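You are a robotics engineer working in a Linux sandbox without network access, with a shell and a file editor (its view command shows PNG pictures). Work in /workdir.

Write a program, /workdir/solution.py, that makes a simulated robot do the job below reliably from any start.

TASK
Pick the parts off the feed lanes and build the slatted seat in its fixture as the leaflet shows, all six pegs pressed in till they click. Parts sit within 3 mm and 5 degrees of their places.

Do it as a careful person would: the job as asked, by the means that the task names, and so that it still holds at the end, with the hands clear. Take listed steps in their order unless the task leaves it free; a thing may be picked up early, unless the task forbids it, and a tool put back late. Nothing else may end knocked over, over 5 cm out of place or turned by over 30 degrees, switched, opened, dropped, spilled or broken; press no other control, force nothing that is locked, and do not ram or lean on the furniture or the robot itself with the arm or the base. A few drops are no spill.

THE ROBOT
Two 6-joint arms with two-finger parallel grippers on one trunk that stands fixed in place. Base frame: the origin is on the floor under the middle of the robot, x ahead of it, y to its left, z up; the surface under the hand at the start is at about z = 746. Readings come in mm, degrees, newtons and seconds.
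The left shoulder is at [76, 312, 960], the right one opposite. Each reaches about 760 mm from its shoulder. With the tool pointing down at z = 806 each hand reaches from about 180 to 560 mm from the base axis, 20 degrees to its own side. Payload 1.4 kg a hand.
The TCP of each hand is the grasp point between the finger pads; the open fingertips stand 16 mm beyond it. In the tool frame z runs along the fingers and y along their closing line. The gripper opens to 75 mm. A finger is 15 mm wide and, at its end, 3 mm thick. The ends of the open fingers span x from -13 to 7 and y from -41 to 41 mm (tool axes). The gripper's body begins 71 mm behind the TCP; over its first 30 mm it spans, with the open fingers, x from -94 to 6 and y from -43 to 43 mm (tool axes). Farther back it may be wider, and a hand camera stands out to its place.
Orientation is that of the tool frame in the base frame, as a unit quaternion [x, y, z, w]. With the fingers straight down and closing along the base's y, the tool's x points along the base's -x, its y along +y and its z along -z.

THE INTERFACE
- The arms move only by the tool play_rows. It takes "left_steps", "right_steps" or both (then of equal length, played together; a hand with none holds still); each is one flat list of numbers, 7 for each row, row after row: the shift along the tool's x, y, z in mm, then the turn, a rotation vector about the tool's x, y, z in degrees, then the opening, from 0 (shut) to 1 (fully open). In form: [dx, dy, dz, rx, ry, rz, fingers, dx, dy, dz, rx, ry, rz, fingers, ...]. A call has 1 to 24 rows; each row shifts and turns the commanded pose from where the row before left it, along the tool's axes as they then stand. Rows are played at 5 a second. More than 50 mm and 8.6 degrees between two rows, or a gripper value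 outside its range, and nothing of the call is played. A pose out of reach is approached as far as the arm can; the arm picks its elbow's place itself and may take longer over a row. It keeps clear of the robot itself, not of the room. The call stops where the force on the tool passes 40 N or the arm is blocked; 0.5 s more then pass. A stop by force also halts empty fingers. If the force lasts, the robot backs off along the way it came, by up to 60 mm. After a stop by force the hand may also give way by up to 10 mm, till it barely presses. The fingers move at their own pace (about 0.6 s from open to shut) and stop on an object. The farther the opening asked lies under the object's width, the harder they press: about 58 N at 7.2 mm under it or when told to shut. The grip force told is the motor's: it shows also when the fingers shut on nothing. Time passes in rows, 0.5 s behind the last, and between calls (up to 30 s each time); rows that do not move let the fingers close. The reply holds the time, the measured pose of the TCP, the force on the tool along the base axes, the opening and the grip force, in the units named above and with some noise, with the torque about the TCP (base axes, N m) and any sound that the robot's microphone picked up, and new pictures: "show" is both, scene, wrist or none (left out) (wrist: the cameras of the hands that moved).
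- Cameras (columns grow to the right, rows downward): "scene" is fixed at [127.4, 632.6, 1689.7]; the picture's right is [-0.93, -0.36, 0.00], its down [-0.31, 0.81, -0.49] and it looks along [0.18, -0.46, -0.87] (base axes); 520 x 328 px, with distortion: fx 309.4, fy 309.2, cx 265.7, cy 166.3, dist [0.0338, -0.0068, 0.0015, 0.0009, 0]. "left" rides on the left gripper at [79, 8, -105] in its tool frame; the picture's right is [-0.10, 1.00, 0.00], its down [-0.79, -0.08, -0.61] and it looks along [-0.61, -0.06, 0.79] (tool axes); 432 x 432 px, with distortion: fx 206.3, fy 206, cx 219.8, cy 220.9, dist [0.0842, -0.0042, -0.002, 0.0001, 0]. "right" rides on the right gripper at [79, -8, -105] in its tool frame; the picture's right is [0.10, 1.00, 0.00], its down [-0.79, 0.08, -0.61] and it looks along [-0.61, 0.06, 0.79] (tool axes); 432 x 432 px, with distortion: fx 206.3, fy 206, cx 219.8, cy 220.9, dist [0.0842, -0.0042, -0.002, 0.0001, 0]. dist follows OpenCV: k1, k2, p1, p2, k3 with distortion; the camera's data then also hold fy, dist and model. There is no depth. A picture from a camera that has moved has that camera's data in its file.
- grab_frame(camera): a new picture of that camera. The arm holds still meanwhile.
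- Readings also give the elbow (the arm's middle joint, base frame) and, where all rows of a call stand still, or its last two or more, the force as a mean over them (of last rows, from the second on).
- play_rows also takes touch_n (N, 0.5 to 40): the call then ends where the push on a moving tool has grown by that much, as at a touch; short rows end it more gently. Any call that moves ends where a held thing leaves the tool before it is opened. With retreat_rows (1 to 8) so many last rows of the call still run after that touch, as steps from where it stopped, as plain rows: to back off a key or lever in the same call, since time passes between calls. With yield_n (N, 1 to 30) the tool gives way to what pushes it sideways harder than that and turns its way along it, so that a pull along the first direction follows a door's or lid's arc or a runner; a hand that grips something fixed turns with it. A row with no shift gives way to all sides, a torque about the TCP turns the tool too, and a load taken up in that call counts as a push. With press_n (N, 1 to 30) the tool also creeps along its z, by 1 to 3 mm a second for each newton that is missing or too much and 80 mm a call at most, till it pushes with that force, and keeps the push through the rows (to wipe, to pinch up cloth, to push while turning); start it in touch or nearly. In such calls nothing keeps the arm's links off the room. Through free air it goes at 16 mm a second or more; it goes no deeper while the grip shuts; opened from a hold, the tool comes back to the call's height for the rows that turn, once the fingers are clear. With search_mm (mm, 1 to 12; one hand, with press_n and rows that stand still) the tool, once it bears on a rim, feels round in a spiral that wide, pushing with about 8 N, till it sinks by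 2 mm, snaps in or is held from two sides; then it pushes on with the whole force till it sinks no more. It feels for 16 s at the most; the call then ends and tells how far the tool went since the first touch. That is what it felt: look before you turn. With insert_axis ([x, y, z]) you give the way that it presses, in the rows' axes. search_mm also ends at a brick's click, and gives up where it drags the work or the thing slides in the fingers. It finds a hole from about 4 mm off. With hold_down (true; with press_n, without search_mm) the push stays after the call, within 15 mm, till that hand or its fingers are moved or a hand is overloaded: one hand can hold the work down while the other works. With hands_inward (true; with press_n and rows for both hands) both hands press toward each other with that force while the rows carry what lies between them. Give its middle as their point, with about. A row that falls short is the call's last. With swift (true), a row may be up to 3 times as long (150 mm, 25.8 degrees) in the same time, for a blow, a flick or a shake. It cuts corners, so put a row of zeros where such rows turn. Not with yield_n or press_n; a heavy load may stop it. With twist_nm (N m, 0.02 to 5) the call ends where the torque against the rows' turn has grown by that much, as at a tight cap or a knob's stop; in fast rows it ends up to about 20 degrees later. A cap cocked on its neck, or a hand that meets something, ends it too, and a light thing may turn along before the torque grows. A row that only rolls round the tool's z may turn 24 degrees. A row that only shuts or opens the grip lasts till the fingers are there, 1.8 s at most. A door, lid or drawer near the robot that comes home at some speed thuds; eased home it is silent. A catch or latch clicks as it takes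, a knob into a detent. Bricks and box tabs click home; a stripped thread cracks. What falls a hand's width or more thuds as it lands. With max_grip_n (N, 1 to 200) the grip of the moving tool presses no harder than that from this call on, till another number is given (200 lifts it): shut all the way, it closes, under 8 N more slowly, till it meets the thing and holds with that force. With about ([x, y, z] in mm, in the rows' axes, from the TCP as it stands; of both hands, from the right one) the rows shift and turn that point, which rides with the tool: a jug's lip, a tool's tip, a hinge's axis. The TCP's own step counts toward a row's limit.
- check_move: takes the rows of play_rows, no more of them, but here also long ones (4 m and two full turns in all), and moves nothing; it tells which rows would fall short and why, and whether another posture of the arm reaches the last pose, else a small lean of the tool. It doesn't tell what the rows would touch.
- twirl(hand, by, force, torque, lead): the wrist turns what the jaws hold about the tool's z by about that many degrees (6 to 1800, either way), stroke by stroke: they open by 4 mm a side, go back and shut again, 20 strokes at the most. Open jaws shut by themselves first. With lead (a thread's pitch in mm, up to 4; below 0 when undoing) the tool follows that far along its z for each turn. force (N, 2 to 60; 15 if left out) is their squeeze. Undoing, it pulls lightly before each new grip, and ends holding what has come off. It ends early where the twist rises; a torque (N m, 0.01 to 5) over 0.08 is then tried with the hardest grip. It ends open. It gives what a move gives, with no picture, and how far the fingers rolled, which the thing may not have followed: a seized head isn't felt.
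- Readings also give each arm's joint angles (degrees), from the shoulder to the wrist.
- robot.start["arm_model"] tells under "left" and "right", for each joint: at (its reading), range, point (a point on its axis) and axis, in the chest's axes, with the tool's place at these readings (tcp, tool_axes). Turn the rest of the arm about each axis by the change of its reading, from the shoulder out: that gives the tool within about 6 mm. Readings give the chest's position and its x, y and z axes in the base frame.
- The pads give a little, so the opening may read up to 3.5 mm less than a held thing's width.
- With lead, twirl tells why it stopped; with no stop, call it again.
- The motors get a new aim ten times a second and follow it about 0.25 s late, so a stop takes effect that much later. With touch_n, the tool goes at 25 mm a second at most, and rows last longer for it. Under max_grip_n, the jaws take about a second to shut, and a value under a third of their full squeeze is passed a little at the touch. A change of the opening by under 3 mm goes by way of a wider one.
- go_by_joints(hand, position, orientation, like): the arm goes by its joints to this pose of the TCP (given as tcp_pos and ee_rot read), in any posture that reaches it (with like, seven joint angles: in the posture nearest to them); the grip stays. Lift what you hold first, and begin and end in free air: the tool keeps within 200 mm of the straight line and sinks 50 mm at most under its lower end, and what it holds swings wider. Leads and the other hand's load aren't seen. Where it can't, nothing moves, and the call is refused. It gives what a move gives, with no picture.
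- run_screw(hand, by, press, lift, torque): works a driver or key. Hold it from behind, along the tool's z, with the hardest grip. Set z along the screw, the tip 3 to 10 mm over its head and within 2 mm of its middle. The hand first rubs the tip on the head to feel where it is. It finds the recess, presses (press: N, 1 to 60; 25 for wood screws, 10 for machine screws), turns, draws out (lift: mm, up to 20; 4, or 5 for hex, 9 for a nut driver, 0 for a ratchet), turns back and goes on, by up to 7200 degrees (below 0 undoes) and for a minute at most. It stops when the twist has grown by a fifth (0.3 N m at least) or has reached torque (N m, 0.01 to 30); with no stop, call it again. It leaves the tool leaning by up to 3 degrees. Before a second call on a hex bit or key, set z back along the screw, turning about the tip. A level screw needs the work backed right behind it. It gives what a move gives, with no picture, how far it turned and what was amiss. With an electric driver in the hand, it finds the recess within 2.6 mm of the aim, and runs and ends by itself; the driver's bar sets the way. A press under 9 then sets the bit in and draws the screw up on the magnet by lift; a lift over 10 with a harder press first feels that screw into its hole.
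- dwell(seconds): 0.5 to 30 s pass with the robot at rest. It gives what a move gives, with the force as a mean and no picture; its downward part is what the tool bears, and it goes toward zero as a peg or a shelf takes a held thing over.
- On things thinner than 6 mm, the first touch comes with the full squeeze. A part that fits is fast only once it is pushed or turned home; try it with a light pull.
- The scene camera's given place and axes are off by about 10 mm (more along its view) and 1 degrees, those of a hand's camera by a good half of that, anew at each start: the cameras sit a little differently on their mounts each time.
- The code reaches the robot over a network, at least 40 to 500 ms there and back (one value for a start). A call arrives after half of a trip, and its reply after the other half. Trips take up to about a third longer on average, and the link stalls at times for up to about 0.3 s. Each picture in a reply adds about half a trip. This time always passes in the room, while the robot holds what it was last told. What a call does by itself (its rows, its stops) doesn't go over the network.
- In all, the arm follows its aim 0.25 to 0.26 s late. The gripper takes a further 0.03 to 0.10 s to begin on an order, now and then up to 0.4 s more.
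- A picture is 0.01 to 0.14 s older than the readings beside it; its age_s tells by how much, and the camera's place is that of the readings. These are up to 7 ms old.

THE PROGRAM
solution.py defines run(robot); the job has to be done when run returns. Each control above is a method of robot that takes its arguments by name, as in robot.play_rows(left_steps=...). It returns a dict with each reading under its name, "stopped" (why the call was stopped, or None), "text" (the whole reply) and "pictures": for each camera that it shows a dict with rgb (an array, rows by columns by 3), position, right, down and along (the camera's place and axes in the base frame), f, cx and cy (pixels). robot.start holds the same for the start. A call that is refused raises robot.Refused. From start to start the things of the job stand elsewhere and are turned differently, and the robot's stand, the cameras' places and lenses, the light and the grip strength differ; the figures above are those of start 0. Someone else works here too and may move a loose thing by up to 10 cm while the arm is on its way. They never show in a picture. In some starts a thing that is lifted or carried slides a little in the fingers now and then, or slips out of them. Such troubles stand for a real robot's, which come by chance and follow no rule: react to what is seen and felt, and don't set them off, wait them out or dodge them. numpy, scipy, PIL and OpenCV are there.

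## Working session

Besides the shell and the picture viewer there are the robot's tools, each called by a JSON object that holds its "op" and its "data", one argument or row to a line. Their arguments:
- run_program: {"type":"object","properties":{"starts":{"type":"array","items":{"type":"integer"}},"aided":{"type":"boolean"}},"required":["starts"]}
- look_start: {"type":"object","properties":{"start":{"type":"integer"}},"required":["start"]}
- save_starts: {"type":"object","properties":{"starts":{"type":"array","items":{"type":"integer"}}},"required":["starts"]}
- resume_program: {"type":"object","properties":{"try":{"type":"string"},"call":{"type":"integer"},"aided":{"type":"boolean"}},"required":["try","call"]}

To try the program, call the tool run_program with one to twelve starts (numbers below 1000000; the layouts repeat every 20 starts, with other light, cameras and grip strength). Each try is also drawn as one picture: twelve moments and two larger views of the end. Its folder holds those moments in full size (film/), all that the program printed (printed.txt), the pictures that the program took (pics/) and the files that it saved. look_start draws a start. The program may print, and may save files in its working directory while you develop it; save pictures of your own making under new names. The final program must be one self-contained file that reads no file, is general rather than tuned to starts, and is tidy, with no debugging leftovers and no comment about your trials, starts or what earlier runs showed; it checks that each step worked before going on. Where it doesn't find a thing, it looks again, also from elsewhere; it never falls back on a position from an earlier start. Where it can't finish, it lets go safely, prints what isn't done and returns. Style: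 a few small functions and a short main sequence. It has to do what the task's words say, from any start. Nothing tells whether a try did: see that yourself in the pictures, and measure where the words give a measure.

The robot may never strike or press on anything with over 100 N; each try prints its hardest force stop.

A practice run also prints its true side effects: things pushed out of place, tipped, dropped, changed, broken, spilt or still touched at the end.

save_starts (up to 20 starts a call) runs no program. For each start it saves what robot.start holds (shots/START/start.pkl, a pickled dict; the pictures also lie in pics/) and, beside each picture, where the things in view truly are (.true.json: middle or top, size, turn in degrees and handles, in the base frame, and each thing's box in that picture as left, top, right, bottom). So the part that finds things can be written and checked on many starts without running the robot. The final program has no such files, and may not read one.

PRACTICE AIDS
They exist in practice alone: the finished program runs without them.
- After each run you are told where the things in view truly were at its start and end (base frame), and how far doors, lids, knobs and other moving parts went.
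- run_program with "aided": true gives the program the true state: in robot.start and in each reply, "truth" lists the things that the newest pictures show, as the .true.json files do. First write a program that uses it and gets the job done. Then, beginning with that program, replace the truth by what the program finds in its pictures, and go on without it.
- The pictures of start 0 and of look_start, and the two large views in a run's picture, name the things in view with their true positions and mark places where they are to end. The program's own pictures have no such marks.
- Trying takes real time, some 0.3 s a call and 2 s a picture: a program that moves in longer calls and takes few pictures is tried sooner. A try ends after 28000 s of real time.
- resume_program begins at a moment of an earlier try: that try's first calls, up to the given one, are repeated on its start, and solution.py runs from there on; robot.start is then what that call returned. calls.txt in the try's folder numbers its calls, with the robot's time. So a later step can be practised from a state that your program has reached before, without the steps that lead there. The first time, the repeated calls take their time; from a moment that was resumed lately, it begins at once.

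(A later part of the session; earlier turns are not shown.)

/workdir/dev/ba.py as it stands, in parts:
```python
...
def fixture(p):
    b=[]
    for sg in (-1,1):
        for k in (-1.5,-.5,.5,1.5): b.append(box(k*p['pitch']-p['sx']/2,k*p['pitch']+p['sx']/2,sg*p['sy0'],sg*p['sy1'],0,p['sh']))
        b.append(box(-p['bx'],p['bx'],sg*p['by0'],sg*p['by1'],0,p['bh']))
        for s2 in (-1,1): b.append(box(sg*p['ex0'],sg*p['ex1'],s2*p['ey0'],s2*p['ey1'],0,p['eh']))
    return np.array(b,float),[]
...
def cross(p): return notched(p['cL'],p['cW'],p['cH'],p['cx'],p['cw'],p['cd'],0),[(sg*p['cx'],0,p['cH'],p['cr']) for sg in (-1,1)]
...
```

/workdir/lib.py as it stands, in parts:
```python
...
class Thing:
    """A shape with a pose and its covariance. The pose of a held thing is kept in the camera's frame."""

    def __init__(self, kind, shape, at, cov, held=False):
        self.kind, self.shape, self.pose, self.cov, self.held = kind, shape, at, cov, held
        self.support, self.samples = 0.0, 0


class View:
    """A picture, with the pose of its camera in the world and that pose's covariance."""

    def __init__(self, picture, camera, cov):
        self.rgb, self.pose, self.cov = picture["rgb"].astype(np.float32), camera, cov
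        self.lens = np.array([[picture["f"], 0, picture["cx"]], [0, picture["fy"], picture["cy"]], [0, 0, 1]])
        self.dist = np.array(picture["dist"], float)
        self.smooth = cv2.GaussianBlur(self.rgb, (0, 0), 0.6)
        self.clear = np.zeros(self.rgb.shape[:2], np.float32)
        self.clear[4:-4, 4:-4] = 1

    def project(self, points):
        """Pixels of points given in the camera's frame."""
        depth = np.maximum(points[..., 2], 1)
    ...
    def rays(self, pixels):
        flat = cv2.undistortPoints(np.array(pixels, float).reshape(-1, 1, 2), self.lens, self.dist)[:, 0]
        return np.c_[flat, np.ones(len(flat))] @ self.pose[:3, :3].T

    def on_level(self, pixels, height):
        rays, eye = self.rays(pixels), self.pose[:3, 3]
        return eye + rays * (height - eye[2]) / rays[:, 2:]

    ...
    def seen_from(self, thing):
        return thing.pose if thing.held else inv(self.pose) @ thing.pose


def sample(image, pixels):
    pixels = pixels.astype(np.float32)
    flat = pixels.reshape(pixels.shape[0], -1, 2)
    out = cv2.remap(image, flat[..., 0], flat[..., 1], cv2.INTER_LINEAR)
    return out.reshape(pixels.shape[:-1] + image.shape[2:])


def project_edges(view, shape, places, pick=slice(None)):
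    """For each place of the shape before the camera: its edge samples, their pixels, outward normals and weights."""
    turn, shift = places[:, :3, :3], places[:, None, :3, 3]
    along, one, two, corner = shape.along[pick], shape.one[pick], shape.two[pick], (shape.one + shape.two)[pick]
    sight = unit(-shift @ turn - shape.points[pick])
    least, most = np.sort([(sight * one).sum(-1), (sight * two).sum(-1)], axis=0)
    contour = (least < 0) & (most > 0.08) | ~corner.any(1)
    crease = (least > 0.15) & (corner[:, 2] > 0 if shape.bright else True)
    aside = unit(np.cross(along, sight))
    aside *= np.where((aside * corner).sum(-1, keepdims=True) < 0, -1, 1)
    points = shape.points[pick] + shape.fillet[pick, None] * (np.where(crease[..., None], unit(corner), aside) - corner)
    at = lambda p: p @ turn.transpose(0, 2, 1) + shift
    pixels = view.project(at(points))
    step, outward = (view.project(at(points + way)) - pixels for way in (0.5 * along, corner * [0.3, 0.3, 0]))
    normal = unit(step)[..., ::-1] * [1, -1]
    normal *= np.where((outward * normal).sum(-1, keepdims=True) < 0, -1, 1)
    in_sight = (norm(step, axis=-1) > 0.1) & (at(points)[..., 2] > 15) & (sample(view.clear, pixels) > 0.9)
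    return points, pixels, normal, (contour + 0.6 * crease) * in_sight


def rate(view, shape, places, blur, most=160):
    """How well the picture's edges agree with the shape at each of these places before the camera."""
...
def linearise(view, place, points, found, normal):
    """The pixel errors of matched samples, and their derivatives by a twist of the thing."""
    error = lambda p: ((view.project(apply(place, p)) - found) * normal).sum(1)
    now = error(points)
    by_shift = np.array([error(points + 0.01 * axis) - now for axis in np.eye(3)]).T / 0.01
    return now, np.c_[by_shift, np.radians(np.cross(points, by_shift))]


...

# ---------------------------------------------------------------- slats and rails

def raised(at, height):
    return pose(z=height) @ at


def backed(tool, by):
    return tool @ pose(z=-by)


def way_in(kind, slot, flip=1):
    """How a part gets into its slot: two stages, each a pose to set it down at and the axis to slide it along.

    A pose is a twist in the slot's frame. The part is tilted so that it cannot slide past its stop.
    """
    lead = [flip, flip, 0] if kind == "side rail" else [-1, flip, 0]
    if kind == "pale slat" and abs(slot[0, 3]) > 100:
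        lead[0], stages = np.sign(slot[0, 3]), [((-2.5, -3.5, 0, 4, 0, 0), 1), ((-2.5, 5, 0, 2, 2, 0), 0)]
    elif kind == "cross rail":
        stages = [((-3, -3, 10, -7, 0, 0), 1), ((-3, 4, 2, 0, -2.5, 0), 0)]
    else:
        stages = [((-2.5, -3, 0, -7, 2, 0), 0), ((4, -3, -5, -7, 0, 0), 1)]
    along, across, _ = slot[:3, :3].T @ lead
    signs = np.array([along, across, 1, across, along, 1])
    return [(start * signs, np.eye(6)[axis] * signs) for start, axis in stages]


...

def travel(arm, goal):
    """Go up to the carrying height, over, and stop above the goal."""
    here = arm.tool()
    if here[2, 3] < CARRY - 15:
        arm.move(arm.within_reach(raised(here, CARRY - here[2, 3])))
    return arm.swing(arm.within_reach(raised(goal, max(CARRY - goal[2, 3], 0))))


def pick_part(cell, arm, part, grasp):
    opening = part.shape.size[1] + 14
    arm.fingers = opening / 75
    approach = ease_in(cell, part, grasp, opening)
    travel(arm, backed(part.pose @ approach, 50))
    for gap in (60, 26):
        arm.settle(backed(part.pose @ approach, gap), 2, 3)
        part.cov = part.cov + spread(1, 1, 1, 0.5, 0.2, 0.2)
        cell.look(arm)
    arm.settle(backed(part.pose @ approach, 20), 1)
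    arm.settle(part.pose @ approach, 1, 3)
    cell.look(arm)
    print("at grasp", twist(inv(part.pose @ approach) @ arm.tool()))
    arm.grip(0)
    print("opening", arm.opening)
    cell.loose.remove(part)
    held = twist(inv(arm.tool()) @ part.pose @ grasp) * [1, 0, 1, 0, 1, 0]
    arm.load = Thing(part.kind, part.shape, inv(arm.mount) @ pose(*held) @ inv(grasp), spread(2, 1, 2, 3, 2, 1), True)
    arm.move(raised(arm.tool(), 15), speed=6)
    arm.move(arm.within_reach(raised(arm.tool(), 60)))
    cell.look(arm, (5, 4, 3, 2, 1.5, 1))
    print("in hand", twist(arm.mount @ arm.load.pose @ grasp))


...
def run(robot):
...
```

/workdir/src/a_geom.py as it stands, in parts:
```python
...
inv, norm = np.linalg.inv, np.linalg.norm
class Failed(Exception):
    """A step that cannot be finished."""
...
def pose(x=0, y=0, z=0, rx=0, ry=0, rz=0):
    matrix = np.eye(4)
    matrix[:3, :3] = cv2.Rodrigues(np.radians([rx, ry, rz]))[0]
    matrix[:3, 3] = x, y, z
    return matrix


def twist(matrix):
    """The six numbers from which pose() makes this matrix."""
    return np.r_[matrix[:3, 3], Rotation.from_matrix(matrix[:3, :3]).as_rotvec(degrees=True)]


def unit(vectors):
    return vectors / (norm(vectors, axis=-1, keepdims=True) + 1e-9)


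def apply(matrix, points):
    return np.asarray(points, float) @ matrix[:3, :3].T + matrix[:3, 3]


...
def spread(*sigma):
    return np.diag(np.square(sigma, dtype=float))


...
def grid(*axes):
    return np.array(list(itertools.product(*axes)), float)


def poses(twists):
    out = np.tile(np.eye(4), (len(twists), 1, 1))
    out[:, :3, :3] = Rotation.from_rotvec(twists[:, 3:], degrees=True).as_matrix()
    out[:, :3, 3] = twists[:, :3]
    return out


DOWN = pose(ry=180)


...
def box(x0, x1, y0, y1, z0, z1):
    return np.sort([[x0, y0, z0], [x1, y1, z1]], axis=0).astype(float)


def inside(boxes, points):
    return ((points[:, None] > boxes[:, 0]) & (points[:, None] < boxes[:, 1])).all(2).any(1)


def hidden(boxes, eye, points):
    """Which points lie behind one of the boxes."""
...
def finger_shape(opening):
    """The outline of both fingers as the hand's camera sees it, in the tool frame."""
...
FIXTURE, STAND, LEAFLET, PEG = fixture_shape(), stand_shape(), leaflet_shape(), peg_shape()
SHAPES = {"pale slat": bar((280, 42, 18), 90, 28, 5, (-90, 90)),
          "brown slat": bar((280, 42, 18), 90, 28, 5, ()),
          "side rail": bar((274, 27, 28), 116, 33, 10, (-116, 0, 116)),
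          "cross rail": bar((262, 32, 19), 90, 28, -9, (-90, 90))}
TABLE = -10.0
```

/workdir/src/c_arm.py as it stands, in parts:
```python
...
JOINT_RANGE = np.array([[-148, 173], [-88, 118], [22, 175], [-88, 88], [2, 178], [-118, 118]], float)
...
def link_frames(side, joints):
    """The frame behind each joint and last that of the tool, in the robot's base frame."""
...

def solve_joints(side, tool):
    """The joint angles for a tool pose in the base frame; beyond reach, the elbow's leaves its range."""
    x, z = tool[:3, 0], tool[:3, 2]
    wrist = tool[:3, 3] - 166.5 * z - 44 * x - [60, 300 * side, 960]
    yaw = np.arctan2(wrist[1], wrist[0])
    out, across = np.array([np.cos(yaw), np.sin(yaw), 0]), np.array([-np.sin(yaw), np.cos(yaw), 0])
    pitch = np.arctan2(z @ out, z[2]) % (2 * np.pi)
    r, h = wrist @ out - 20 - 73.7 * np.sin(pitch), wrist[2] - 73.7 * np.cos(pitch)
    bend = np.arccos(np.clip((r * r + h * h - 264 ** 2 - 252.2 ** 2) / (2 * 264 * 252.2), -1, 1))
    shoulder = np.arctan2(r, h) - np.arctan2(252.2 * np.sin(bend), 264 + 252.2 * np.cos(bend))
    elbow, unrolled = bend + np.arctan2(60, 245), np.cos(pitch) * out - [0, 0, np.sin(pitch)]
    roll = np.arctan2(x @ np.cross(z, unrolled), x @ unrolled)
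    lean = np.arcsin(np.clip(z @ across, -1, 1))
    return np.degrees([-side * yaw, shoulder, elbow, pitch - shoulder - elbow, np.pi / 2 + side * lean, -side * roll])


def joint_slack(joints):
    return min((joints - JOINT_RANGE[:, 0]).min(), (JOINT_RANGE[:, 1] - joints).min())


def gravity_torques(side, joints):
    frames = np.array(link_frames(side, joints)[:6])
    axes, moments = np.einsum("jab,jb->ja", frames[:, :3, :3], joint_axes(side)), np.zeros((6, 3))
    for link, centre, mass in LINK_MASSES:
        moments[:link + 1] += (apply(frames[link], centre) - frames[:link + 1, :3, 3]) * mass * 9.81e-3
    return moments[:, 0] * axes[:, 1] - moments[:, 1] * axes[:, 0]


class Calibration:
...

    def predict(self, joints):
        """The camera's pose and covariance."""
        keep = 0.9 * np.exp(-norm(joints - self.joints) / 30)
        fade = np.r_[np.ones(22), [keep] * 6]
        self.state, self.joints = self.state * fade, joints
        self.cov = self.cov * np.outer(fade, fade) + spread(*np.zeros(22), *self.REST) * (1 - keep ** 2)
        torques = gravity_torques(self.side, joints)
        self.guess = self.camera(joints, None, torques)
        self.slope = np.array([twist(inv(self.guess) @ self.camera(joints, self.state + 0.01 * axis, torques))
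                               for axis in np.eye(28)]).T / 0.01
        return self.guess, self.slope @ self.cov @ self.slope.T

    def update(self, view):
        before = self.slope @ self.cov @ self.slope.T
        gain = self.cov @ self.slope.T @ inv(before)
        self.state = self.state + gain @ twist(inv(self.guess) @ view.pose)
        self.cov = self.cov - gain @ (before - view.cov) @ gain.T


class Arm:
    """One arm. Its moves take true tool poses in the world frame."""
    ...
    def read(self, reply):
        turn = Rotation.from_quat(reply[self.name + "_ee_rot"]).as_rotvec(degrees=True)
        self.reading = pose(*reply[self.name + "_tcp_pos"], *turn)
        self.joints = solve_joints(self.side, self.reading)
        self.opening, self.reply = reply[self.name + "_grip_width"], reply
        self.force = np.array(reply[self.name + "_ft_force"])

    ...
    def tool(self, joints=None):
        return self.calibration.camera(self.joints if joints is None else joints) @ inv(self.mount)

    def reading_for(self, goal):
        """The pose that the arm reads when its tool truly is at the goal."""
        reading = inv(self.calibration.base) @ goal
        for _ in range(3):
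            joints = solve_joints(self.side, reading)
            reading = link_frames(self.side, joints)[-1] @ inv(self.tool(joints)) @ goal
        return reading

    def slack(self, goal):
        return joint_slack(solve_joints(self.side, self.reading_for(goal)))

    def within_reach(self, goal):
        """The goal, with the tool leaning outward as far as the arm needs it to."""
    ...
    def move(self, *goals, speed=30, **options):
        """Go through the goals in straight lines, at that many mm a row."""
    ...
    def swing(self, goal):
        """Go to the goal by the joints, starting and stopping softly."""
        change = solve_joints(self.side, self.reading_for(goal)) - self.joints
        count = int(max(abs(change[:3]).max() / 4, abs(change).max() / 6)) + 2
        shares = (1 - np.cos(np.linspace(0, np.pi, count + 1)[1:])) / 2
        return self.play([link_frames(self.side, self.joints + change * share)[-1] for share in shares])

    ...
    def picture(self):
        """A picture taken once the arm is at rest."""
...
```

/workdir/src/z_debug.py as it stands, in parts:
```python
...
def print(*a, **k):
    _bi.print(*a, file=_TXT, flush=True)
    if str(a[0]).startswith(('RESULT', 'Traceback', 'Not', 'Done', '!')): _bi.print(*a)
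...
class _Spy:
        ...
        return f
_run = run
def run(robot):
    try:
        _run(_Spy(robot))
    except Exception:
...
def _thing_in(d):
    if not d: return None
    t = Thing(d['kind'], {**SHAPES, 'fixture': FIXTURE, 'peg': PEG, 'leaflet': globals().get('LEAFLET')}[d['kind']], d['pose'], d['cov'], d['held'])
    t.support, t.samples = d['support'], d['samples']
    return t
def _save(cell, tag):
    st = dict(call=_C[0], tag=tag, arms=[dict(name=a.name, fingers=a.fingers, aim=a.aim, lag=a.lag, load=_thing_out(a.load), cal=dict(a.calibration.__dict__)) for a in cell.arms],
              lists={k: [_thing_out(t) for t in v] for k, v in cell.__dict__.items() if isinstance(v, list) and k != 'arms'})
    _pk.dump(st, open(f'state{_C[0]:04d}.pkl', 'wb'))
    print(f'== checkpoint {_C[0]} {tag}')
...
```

```bash
cd /workdir; cp -r src src_bak1; cat > mk.sh <<'EOF'
cd /workdir/src; cat [a-y]_*.py > ../lib.py
if [ "$1" = final ]; then grep -v '#D$' ../lib.py > ../solution.py; else cat ../lib.py z_debug.py ${1:-} > ../solution.py; fi
python3 -m py_compile ../solution.py
EOF
python3 - <<'EOF'
c=open('src/c_arm.py').read()
old=c[c.index('def solve_joints'):c.index('def gravity_torques')]
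new='''def solve_joints(side, tools):
    """The joint angles for tool poses in the base frame; beyond reach, the elbow's leaves its range."""
    x, z = tools[..., :3, 0], tools[..., :3, 2]
    wrist = tools[..., :3, 3] - 166.5 * z - 44 * x - [60, 300 * side, 960]
    yaw, out = np.arctan2(wrist[..., 1], wrist[..., 0]), unit(wrist * [1, 1, 0])
    across = np.cross([0, 0, 1], out)
    pitch = np.arctan2(dot(z, out), z[..., 2]) % (2 * np.pi)
    r, h = dot(wrist, out) - 20 - 73.7 * np.sin(pitch), wrist[..., 2] - 73.7 * np.cos(pitch)
    bend = np.arccos(np.clip((r * r + h * h - 264 ** 2 - 252.2 ** 2) / (2 * 264 * 252.2), -1, 1))
    shoulder = np.arctan2(r, h) - np.arctan2(252.2 * np.sin(bend), 264 + 252.2 * np.cos(bend))
    elbow, unrolled = bend + np.arctan2(60, 245), unit(np.cross(across, z))
    roll = np.arctan2(dot(x, np.cross(z, unrolled)), dot(x, unrolled))
    lean = np.pi / 2 + side * np.arcsin(np.clip(dot(z, across), -1, 1))
    return np.degrees(np.stack([-side * yaw, shoulder, elbow, pitch - shoulder - elbow, lean, -side * roll], -1))


'''
c=c.replace(old,new)
c=c.replace('''    def slack(self, goal):
        return joint_slack(solve_joints(self.side, self.reading_for(goal)))
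''','''    def slack(self, goals):
        """How many degrees are left to the nearest end of a joint's range at each of these goals."""
        joints = self.calibration.joints_for(goals)
        return np.minimum(joints - JOINT_RANGE[:, 0], JOINT_RANGE[:, 1] - joints).min(-1)
''')
c=c.replace('''    def predict(self, joints):''','''    def joints_for(self, tools):
        """Roughly the joint readings at which the tool truly has these poses."""
        s = self.state
        tools = inv(pose(*s[:3], rz=s[3]) @ self.base) @ tools @ self.mount @ inv(self.mount @ pose(*s[16:22]))
        return solve_joints(self.side, tools) - s[4:10] - s[10:16] * [0, 11, 5, 0, 0, 0]

    def predict(self, joints):''')
open('src/c_arm.py','w').write(c)
a=open('src/a_geom.py').read()
a=a.replace('''def apply(matrix, points):
    return np.asarray(points, float) @ matrix[:3, :3].T + matrix[:3, 3]
''','''def dot(a, b):
    return (a * b).sum(-1)


def apply(matrix, points):
    """Points moved by a pose, or by each pose of a stack."""
    shift = matrix[:3, 3] if matrix.ndim == 2 else matrix[:, None, :3, 3]
    return np.asarray(points, float) @ matrix[..., :3, :3].swapaxes(-1, -2) + shift
''')
a=a.replace('''DOWN = pose(ry=180)
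''','''def raised(at, height):
    return pose(z=height) @ at


def backed(tool, by):
    return tool @ pose(z=-by)


DOWN = pose(ry=180)
''')
open('src/a_geom.py','w').write(a)
b=open('src/b_see.py').read()
b=b.replace('''    at = lambda p: p @ turn.transpose(0, 2, 1) + shift
''','''    at = lambda p: apply(places, p)
''').replace("np.sort([(sight * one).sum(-1), (sight * two).sum(-1)], axis=0)","np.sort([dot(sight, one), dot(sight, two)], axis=0)")
b=b.replace("np.where((aside * corner).sum(-1, keepdims=True) < 0, -1, 1)","np.where(dot(aside, corner) < 0, -1, 1)[..., None]").replace("np.where((outward * normal).sum(-1, keepdims=True) < 0, -1, 1)","np.where(dot(outward, normal) < 0, -1, 1)[..., None]")
b=b.replace("((view.project(apply(place, p)) - found) * normal).sum(1)","dot(view.project(apply(place, p)) - found, normal)")
b=b.replace('''        self.clear[4:-4, 4:-4] = 1
''','''        self.clear[4:-4, 4:-4] = 1
        red, green, _ = np.moveaxis(self.smooth / unit(self.rgb[-30:, 150:-150].mean((0, 1))) / 3 ** 0.5, 2, 0)
        self.redness = cv2.GaussianBlur((red - green) / (red + green + 20), (0, 0), 1.5).astype(np.float32)
''').replace('''    """A picture, with the pose of its camera in the world and that pose's covariance."""''','''    """A picture, with the pose of its camera in the world and that pose's covariance.

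    Colours are balanced on the grey gripper, which fills the middle of the picture's lower edge.
    """''')
open('src/b_see.py','w').write(b)
EOF
cat > src/d_survey.py <<'EOF'


# ---------------------------------------------------------------- the cell

SLOTS = {"pale slat": [pose(x, 0, 9, rz=90) for x in (-116, 0, 116)],
         "brown slat": [pose(x, 0, 9, rz=90) for x in (-58, 58)],
         "side rail": [pose(0, y, 27) for y in (-90, 90)],
         "cross rail": [pose(x, 0, 31.5, rz=90) for x in (-116, 116)],
         "peg": [pose(x, y, 6) for x in (116, 0, -116) for y in (-90, 90)]}
GROUND = np.array([box(-900, 900, -900, 900, -99, TABLE), box(-151, 151, -160, 160, -99, 0),
                   box(-171, -146, -440, -168, -99, 70), box(-171, -146, 168, 530, -99, 70)])
RIGID = spread(*[1e-3] * 6)
CARRY = 140
HEAD = np.array([0, 0, 40.0])
PEG_RED = 0.085


class Cell:
    """The arms and all that is known to lie on the table."""

    def __init__(self, robot):
        self.robot, self.arms = robot, [Arm(robot, "right"), Arm(robot, "left")]
        self.fixed = [Thing("fixture", FIXTURE, np.eye(4), RIGID), Thing("stand", STAND, np.eye(4), RIGID)]
        self.loose, self.placed = [], []

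    def things(self, but=None):
        return [thing for thing in self.fixed + self.placed + self.loose if thing is not but]

    def all(self, kind):
        return [thing for thing in self.loose if thing.kind == kind]

    def free_slots(self, kind):
        return [slot for slot in SLOTS[kind] if apart(slot, [thing for thing in self.placed if thing.kind == kind])]

    def look(self, arm, reaches=(3, 2, 1.5, 1, 1), view=None):
        """Take a picture, and correct the arm's calibration and the things' poses by it."""
        view = view or arm.view()
        things = self.things() + [arm.load] * bool(arm.load)
        fit(view, [thing for thing in things if thing.kind != "leaflet"], reaches)
        arm.calibration.update(view)
        return view


def apart(at, things, gap=40):
    return all(norm((at - thing.pose)[:3, 3]) > gap for thing in things)


def gaps(boxes, points):
    """The distance from each point to the nearest box, negative inside."""
    beyond = np.maximum(boxes[:, 0] - points[:, None], points[:, None] - boxes[:, 1])
    return (norm(np.maximum(beyond, 0), axis=2) + np.minimum(beyond.max(2), 0)).min(1)


def room(points, things, enough=12):
    """The free space round each point, counted up to what is enough."""
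    flat = points.reshape(-1, 3)
    free = np.full(len(flat), float(enough))
    for boxes, at in [*((part[None], np.eye(4)) for part in GROUND), *((t.shape.boxes, t.pose) for t in things)]:
        local = apply(inv(at), flat)
        near = ((local > boxes.min((0, 1)) - enough) & (local < boxes.max((0, 1)) + enough)).all(1)
        free[near] = np.minimum(free[near], gaps(boxes, local[near]))
    return free.reshape(points.shape[:-1])


def hand_points(arm, opening):
    """Points on the outside of the fingers, the gripper's body and its camera, in the tool frame."""
    points = []
    for z in (16, 12, 7, 1, -6, -14, -23, -32, -38, -44, -54):
        thick = np.interp(-z, (-16, -13, -5, 11, 29, 45, 62), (2.5, 3, 4.3, 7.1, 14.7, 21.3, 23))
        back = np.interp(-z, (-16, -2.5, 10, 26, 38, 44), (-6, -17, -25, -36, -62, -94))
        for x, y in ((7, 0), (7, thick), (back / 2, 0), (back / 2, 0.8 * thick), (back, 0), (back, 0.5 * thick)):
            points += [(x, side * (opening / 2 + y), z) for side in (-1, 1)]
    return np.vstack([points, grid((-94, -60, -27, 6), (-44, -22, 0, 22, 44), (-62, -95, -130)),
                      grid((61, 77, 94), 8 * arm.side + np.array([-15, 0, 15]), (-106, -123, -140))])


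def travel(arm, goal):
    """Go up to the carrying height, over, and stop above the goal."""
    here = arm.tool()
    if here[2, 3] < CARRY - 15:
        arm.move(arm.within_reach(raised(here, CARRY - here[2, 3])))
    return arm.swing(arm.within_reach(raised(goal, max(CARRY - goal[2, 3], 0))))


def park(arm):
    goal = arm.calibration.base @ pose(270, 400 * arm.side, 970) @ DOWN
    if norm((goal - arm.tool())[:3, 3]) > 40:
        travel(arm, goal)


def make_way(cell, arm):
    for other in cell.arms:
        if other is not arm:
            park(other)


# ---------------------------------------------------------------- finding the work

def calibrate_mount(arm, pictures):
    """Find the camera's place on the hand from the fingers' outline, which is the same in all pictures."""
    view = View({**pictures[0], "rgb": np.mean([p["rgb"] for p in pictures], axis=0)}, np.eye(4), RIGID)
    shape, steps = finger_shape(arm.opening), np.arange(-12, 12.1, 1.5)
    places = poses(grid(steps, steps, 2 * steps, [0], [0], [0])) @ inv(arm.mount)
    fingers = Thing("fingers", shape, places[rate(view, shape, places, 1.5).argmax()], spread(4, 4, 4, 0.5, 0.5, 0.5), True)
    fit(view, [fingers], (3, 2, 2, 1.5, 1, 1, 1))
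    print("mount", twist(inv(fingers.pose)), fingers.support) #D
    arm.calibration.mount = inv(fingers.pose)


def merit(thing):
    return thing.support * thing.samples / (thing.samples + 20)


def best_fit(view, kind, shape, places, cov, blur=1.2, reaches=(3, 2, 1.5, 1, 1), tries=3, scenery=()):
    """Fit a thing from the best rated of these places in the world, and return the best fit."""
    places, results = inv(view.pose) @ places, []
    for index in np.argsort(-rate(view, shape, places, blur))[:tries]:
        results.append(Thing(kind, shape, places[index], cov, True))
        fit(view, results[-1:], reaches, scenery)
    best = max(results, key=merit)
    return Thing(kind, shape, view.pose @ best.pose, cov, False, best.support, best.samples)


def plate_contrast(view, places):
    """How much brighter the fixture's blocks are than its plate, if it lay at each of these places."""
    grey = view.smooth.min(2)
    at = lambda points: view.project(apply(inv(view.pose) @ places, points))
    blocks = np.vstack([FIXTURE.boxes.mean(1), grid((-100, -50, 50, 100), (-146, 146), [8])])
    white = sample(cv2.blur(cv2.dilate(grey, np.ones((5, 5))), (5, 5)), at(blocks))
    dark = sample(grey * view.clear, at(grid(range(-120, 121, 40), range(-90, 91, 45), [0])))
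    return white.mean(1) - np.where(dark > 0, dark, 130).mean(1)


def spot_fixture(view):
    places = poses(grid(range(250, 560, 10), range(-120, 220, 10), (730, 750, 770), [0], [0], range(-16, 17, 4)))
    score, steps = plate_contrast(view, places), np.arange(-8, 9, 4)
    for _ in range(4):
        best = places[score.argmax()]
        score[norm((places - best)[:, :2, 3], axis=1) < 21] = -np.inf
        near = best @ poses(grid(steps, steps, 2 * steps, steps / 2, steps / 2, steps / 2))
        near = near[np.argsort(-plate_contrast(view, near))[:3000]]
        found = best_fit(view, "fixture", FIXTURE, near, spread(20, 20, 20, 4, 4, 4), 2, (5, 4, 3, 2, 1.5, 1, 1), 4)
        if found.support > 0.66 and found.samples > 150:
            return found.pose
    return None


def find_fixture(arm):
    """Look over the table for the fixture, and put the world frame on it. Returns the view, placed in that frame."""
    for x, y, z in ((290, 70, 990), (370, 70, 970), (220, 0, 990), (290, 220, 990)):
        arm.swing(pose(x, y * arm.side, z) @ DOWN)
        view = arm.view()
        seen = spot_fixture(view)
        if seen is not None:
            arm.calibration.base = inv(pose(*seen[:2, 3], 750))
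            view.pose, view.cov = inv(seen) @ view.pose, spread(1, 1, 1, 0.2, 0.2, 0.2)
            return view
    raise Failed("the fixture was not found")


def calibrate(cell, arm):
    """Find the fixture, and calibrate the arm and its camera on views of it."""
    first, joints, shots = find_fixture(arm), arm.joints, []
    for goal in (pose(-30, 60 * arm.side, 170), pose(-10, 20 * arm.side, 140, rz=-75 * arm.side),
                 pose(-45, 200 * arm.side, 190, rx=15), pose(-45, 120 * arm.side, 150, rx=-15)):
        arm.swing(arm.within_reach(goal @ DOWN))
        shots.append((arm.picture(), arm.joints))
    calibrate_mount(arm, [picture for picture, _ in shots])
    arm.calibration.predict(joints)
    arm.calibration.update(first)
    for shot in shots:
        cell.look(arm, (4, 3, 2, 1.5, 1, 1), arm.view(*shot))


def lane_pose(kind, x, y):
    """Where a part lies in the V-shaped rests of a lane."""
    return pose(x, y, 20 + SHAPES[kind].size[1:].sum() / 8 ** 0.5, rx=45)


def redness_of(view, part):
    pixels = view.pixels(apply(part.pose, [[x, 0, part.shape.size[2] / 2] for x in range(-70, 71, 10)]))[None]
    return np.median(np.append(sample(view.redness, pixels)[sample(view.clear, pixels) > 0], 0))


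def spot_parts(view, side):
    """Fits of all kinds of parts to what this view shows of the lane at that side, each with its score."""
    places, found = grid(range(-12, 13, 6), side * np.arange(170, 540, 2.0)), []
    for kind in ("pale slat", "side rail", "cross rail"):
        trials = np.array([lane_pose(kind, *place) for place in places])
        score = rate(view, SHAPES[kind], inv(view.pose) @ trials, 1.2)
        for _ in range(7):
            best = score.argmax()
            score[abs(places[:, 1] - places[best, 1]) < 20] = -np.inf
            part = best_fit(view, kind, SHAPES[kind], trials[[best]], spread(4, 3, 3, 1.5, 0.7, 0.7))
            red, (aside, _, depth) = redness_of(view, part), view.seen_from(part)[:3, 3]
            if red > 0.11 and kind == "pale slat":
                part.kind, part.shape = "brown slat", SHAPES["brown slat"]
            if merit(part) > 0.55 and red > 0.01 and (red > 0.11) == (part.kind == "brown slat"):
                found.append((merit(part) - 0.3 * abs(aside) / depth, part))
    return found


def spot_leaflet(view):
    places = poses(grid(range(240, 420, 8), range(-200, 200, 12), [TABLE], [0], [0], range(-18, 19, 6))) @ pose(ry=-63)
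    return best_fit(view, "leaflet", LEAFLET, places, spread(2, 10, 10, 4, 1, 2), 3, (6, 4, 3, 2, 1.5, 1))


def covered(view, point, things):
    return any(hidden(thing.shape.boxes, *np.split(apply(inv(thing.pose), [view.pose[:3, 3], point]), 2))[0]
               for thing in things)


def head_missing(view, peg, things):
    """Whether the view shows that there is no peg's head where this one's should be."""
    head = apply(peg.pose, HEAD)
    pixel = view.pixels([[head]])
    return sample(view.clear, pixel) > 0.9 and sample(view.redness, pixel) < 0.04 and not covered(view, head, things)


def spot_pegs(view, things):
    """Fits of a standing or lying peg to each dark red patch of the view that the things do not account for."""
    red, pegs = view.redness * view.clear * (view.smooth[..., 1] < 140), []
    for pixel in np.argwhere((red > PEG_RED) & (red == cv2.dilate(red, np.ones((9, 9)))))[:, ::-1]:
        ray = view.pose[:3, 3] + unit(view.rays([pixel])) * np.arange(60, 600, 2)[:, None]
        free, standing, fits = room(ray, things), view.on_level([pixel], TABLE + HEAD[2])[0], []
        lying, hit = ray[np.argmax(free < 9)], ray[None, np.argmax(free < 0)]
        if not covered(view, standing, things) and room(standing - [0, 0, 30], things) > 2:
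            places = poses(grid(*[range(-4, 5, 2)] * 2, *[[0]] * 4)) @ pose(*standing - HEAD)
            fits.append(best_fit(view, "peg", PEG, places, spread(3, 3, 1.5, 2.5, 2.5, 0.01), scenery=things))
        behind = [thing for thing in things if thing.kind in ("brown slat", "leaflet", "peg")]
        if not any(gaps(thing.shape.boxes, apply(inv(thing.pose), hit)) < 4 for thing in behind):
            places = np.array([pose(*lying, rz=turn) @ pose(ry=tilt) @ pose(*-HEAD)
                               for turn in range(0, 360, 12) for tilt in (62, 73, 84)])
            fits.append(best_fit(view, "peg", PEG, places, spread(3, 3, 3, 5, 5, 0.01), scenery=things))
        pegs += sorted(((merit(peg) * (0.85 + 0.15 * peg.pose[2, 2]), peg) for peg in fits), key=lambda fit: fit[0])[-1:]
    return pegs


def add_pegs(cell, views):
    """Add the pegs that these views show and agree on."""
    things = cell.things()
    for score, peg in sorted((fit for view in views for fit in spot_pegs(view, things)), key=lambda fit: -fit[0]):
        heads = [apply(other.pose, HEAD) for other in cell.things() if other.kind == "peg"]
        new = all(norm(apply(peg.pose, HEAD) - head) > 14 for head in heads)
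        if score > 0.45 and new and not any(head_missing(view, peg, cell.things()) for view in views):
            cell.loose.append(peg)
            print("peg", round(score, 2), twist(peg.pose)) #D


def survey(cell, arm, shift):
    """Look over the arm's feed lane and its half of the table behind the fixture. Returns the views of the latter."""
    make_way(cell, arm)
    views, found = [], []
    for y in (215, 335) if arm.side > 0 else (-270, -370):
        travel(arm, pose(-45 + shift, y + shift, 190, rx=15) @ DOWN)
        views.append(cell.look(arm, (4, 3, 2, 1.5, 1, 1)))
        found += spot_parts(views[-1], arm.side)
    for score, part in sorted(found, key=lambda fit: -fit[0]):
        if apart(part.pose, cell.loose):
            cell.loose.append(part)
            print("part", part.kind, round(score, 2), twist(part.pose), round(redness_of(views[0], part), 2), round(redness_of(views[1], part), 2)) #D
    views = []
    for y in (270, 90):
        travel(arm, pose(170 + shift, (y - 2 * shift) * arm.side, 150) @ DOWN @ pose(ry=-20))
        views.append(cell.look(arm, (5, 4, 3, 2, 1.5, 1, 1)))
    return views


def take_stock(cell):
    """Find all that is still to be built in, looking again from elsewhere while something is missing."""
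    for shift in (0, 25, -25):
        cell.loose = []
        views = [view for arm in cell.arms for view in survey(cell, arm, shift)]
        leaflet = max(map(spot_leaflet, views[1::2]), key=merit)
        cell.loose += [leaflet] * (merit(leaflet) > 0.5)
        print("leaflet", twist(leaflet.pose @ pose(ry=63)), merit(leaflet)) #D
        add_pegs(cell, views)
        if all(len(cell.all(kind)) == len(cell.free_slots(kind)) for kind in SLOTS):
            return
        print("! stock", [thing.kind for thing in cell.loose]) #D
EOF
python3 - <<'EOF'
b=open('/workdir/src/b_see.py').read()
b=b.replace('''held=False):
        self.kind, self.shape, self.pose, self.cov, self.held = kind, shape, at, cov, held
        self.support, self.samples = 0.0, 0''','''held=False, support=0.0, samples=0):
        self.kind, self.shape, self.pose, self.cov, self.held = kind, shape, at, cov, held
        self.support, self.samples = support, samples''')
open('/workdir/src/b_see.py','w').write(b)
e=open('/workdir/src/e_parts.py').read()
e="\n\n"+e[e.index('# ---------------------------------------------------------------- slats and rails'):]
e=e.replace(e[e.index('def raised('):e.index('def way_in')],'')
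e=e.replace(e[e.index('def travel('):e.index('def pick_part')],'')
open('/workdir/src/e_parts.py','w').write(e)
z=open('/workdir/src/z_debug.py').read()
z=z.replace("'peg': PEG,","'peg': PEG, 'stand': STAND,")
z=z.replace("_run = run\ndef run(robot):\n    try:\n        _run(_Spy(robot))","_run = run\ndef run(robot):\n    try:\n        globals().get('_main', _run)(_Spy(robot))")
open('/workdir/src/z_debug.py','w').write(z)
EOF
cat > src/x_probe.txt <<'EOF'


def _main(robot):
    cell = Cell(robot)
    for arm in cell.arms:
        make_way(cell, arm)
        calibrate(cell, arm)
    take_stock(cell)
    _save(cell, 'survey')
    print('RESULT', sorted(p.kind[:2] for p in cell.loose))
    print('RESULT', [(apply(p.pose, [0, 0, 22]) - cell.arms[0].calibration.base[:3, 3]).round().tolist() + [round(p.pose[2, 2], 2)] for p in cell.all('peg')])
EOF
sh mk.sh x_probe.txt; python3 - <<'EOF'
import sys; sys.path.insert(0,'/workdir')
from lib import *
rng=np.random.default_rng(0)
for side in (1,-1):
  for _ in range(3):
    j=rng.uniform([-40,0,40,0,50,-100],[60,60,100,60,130,100]); print(abs(solve_joints(side,link_frames(side,j)[-1])-j).max())
EOF
```

```text
0.034669114640770715
0.015622691218567297
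0.01253171800351538
0.0356553971433371
0.009318234030786243
0.028673205575131533
```

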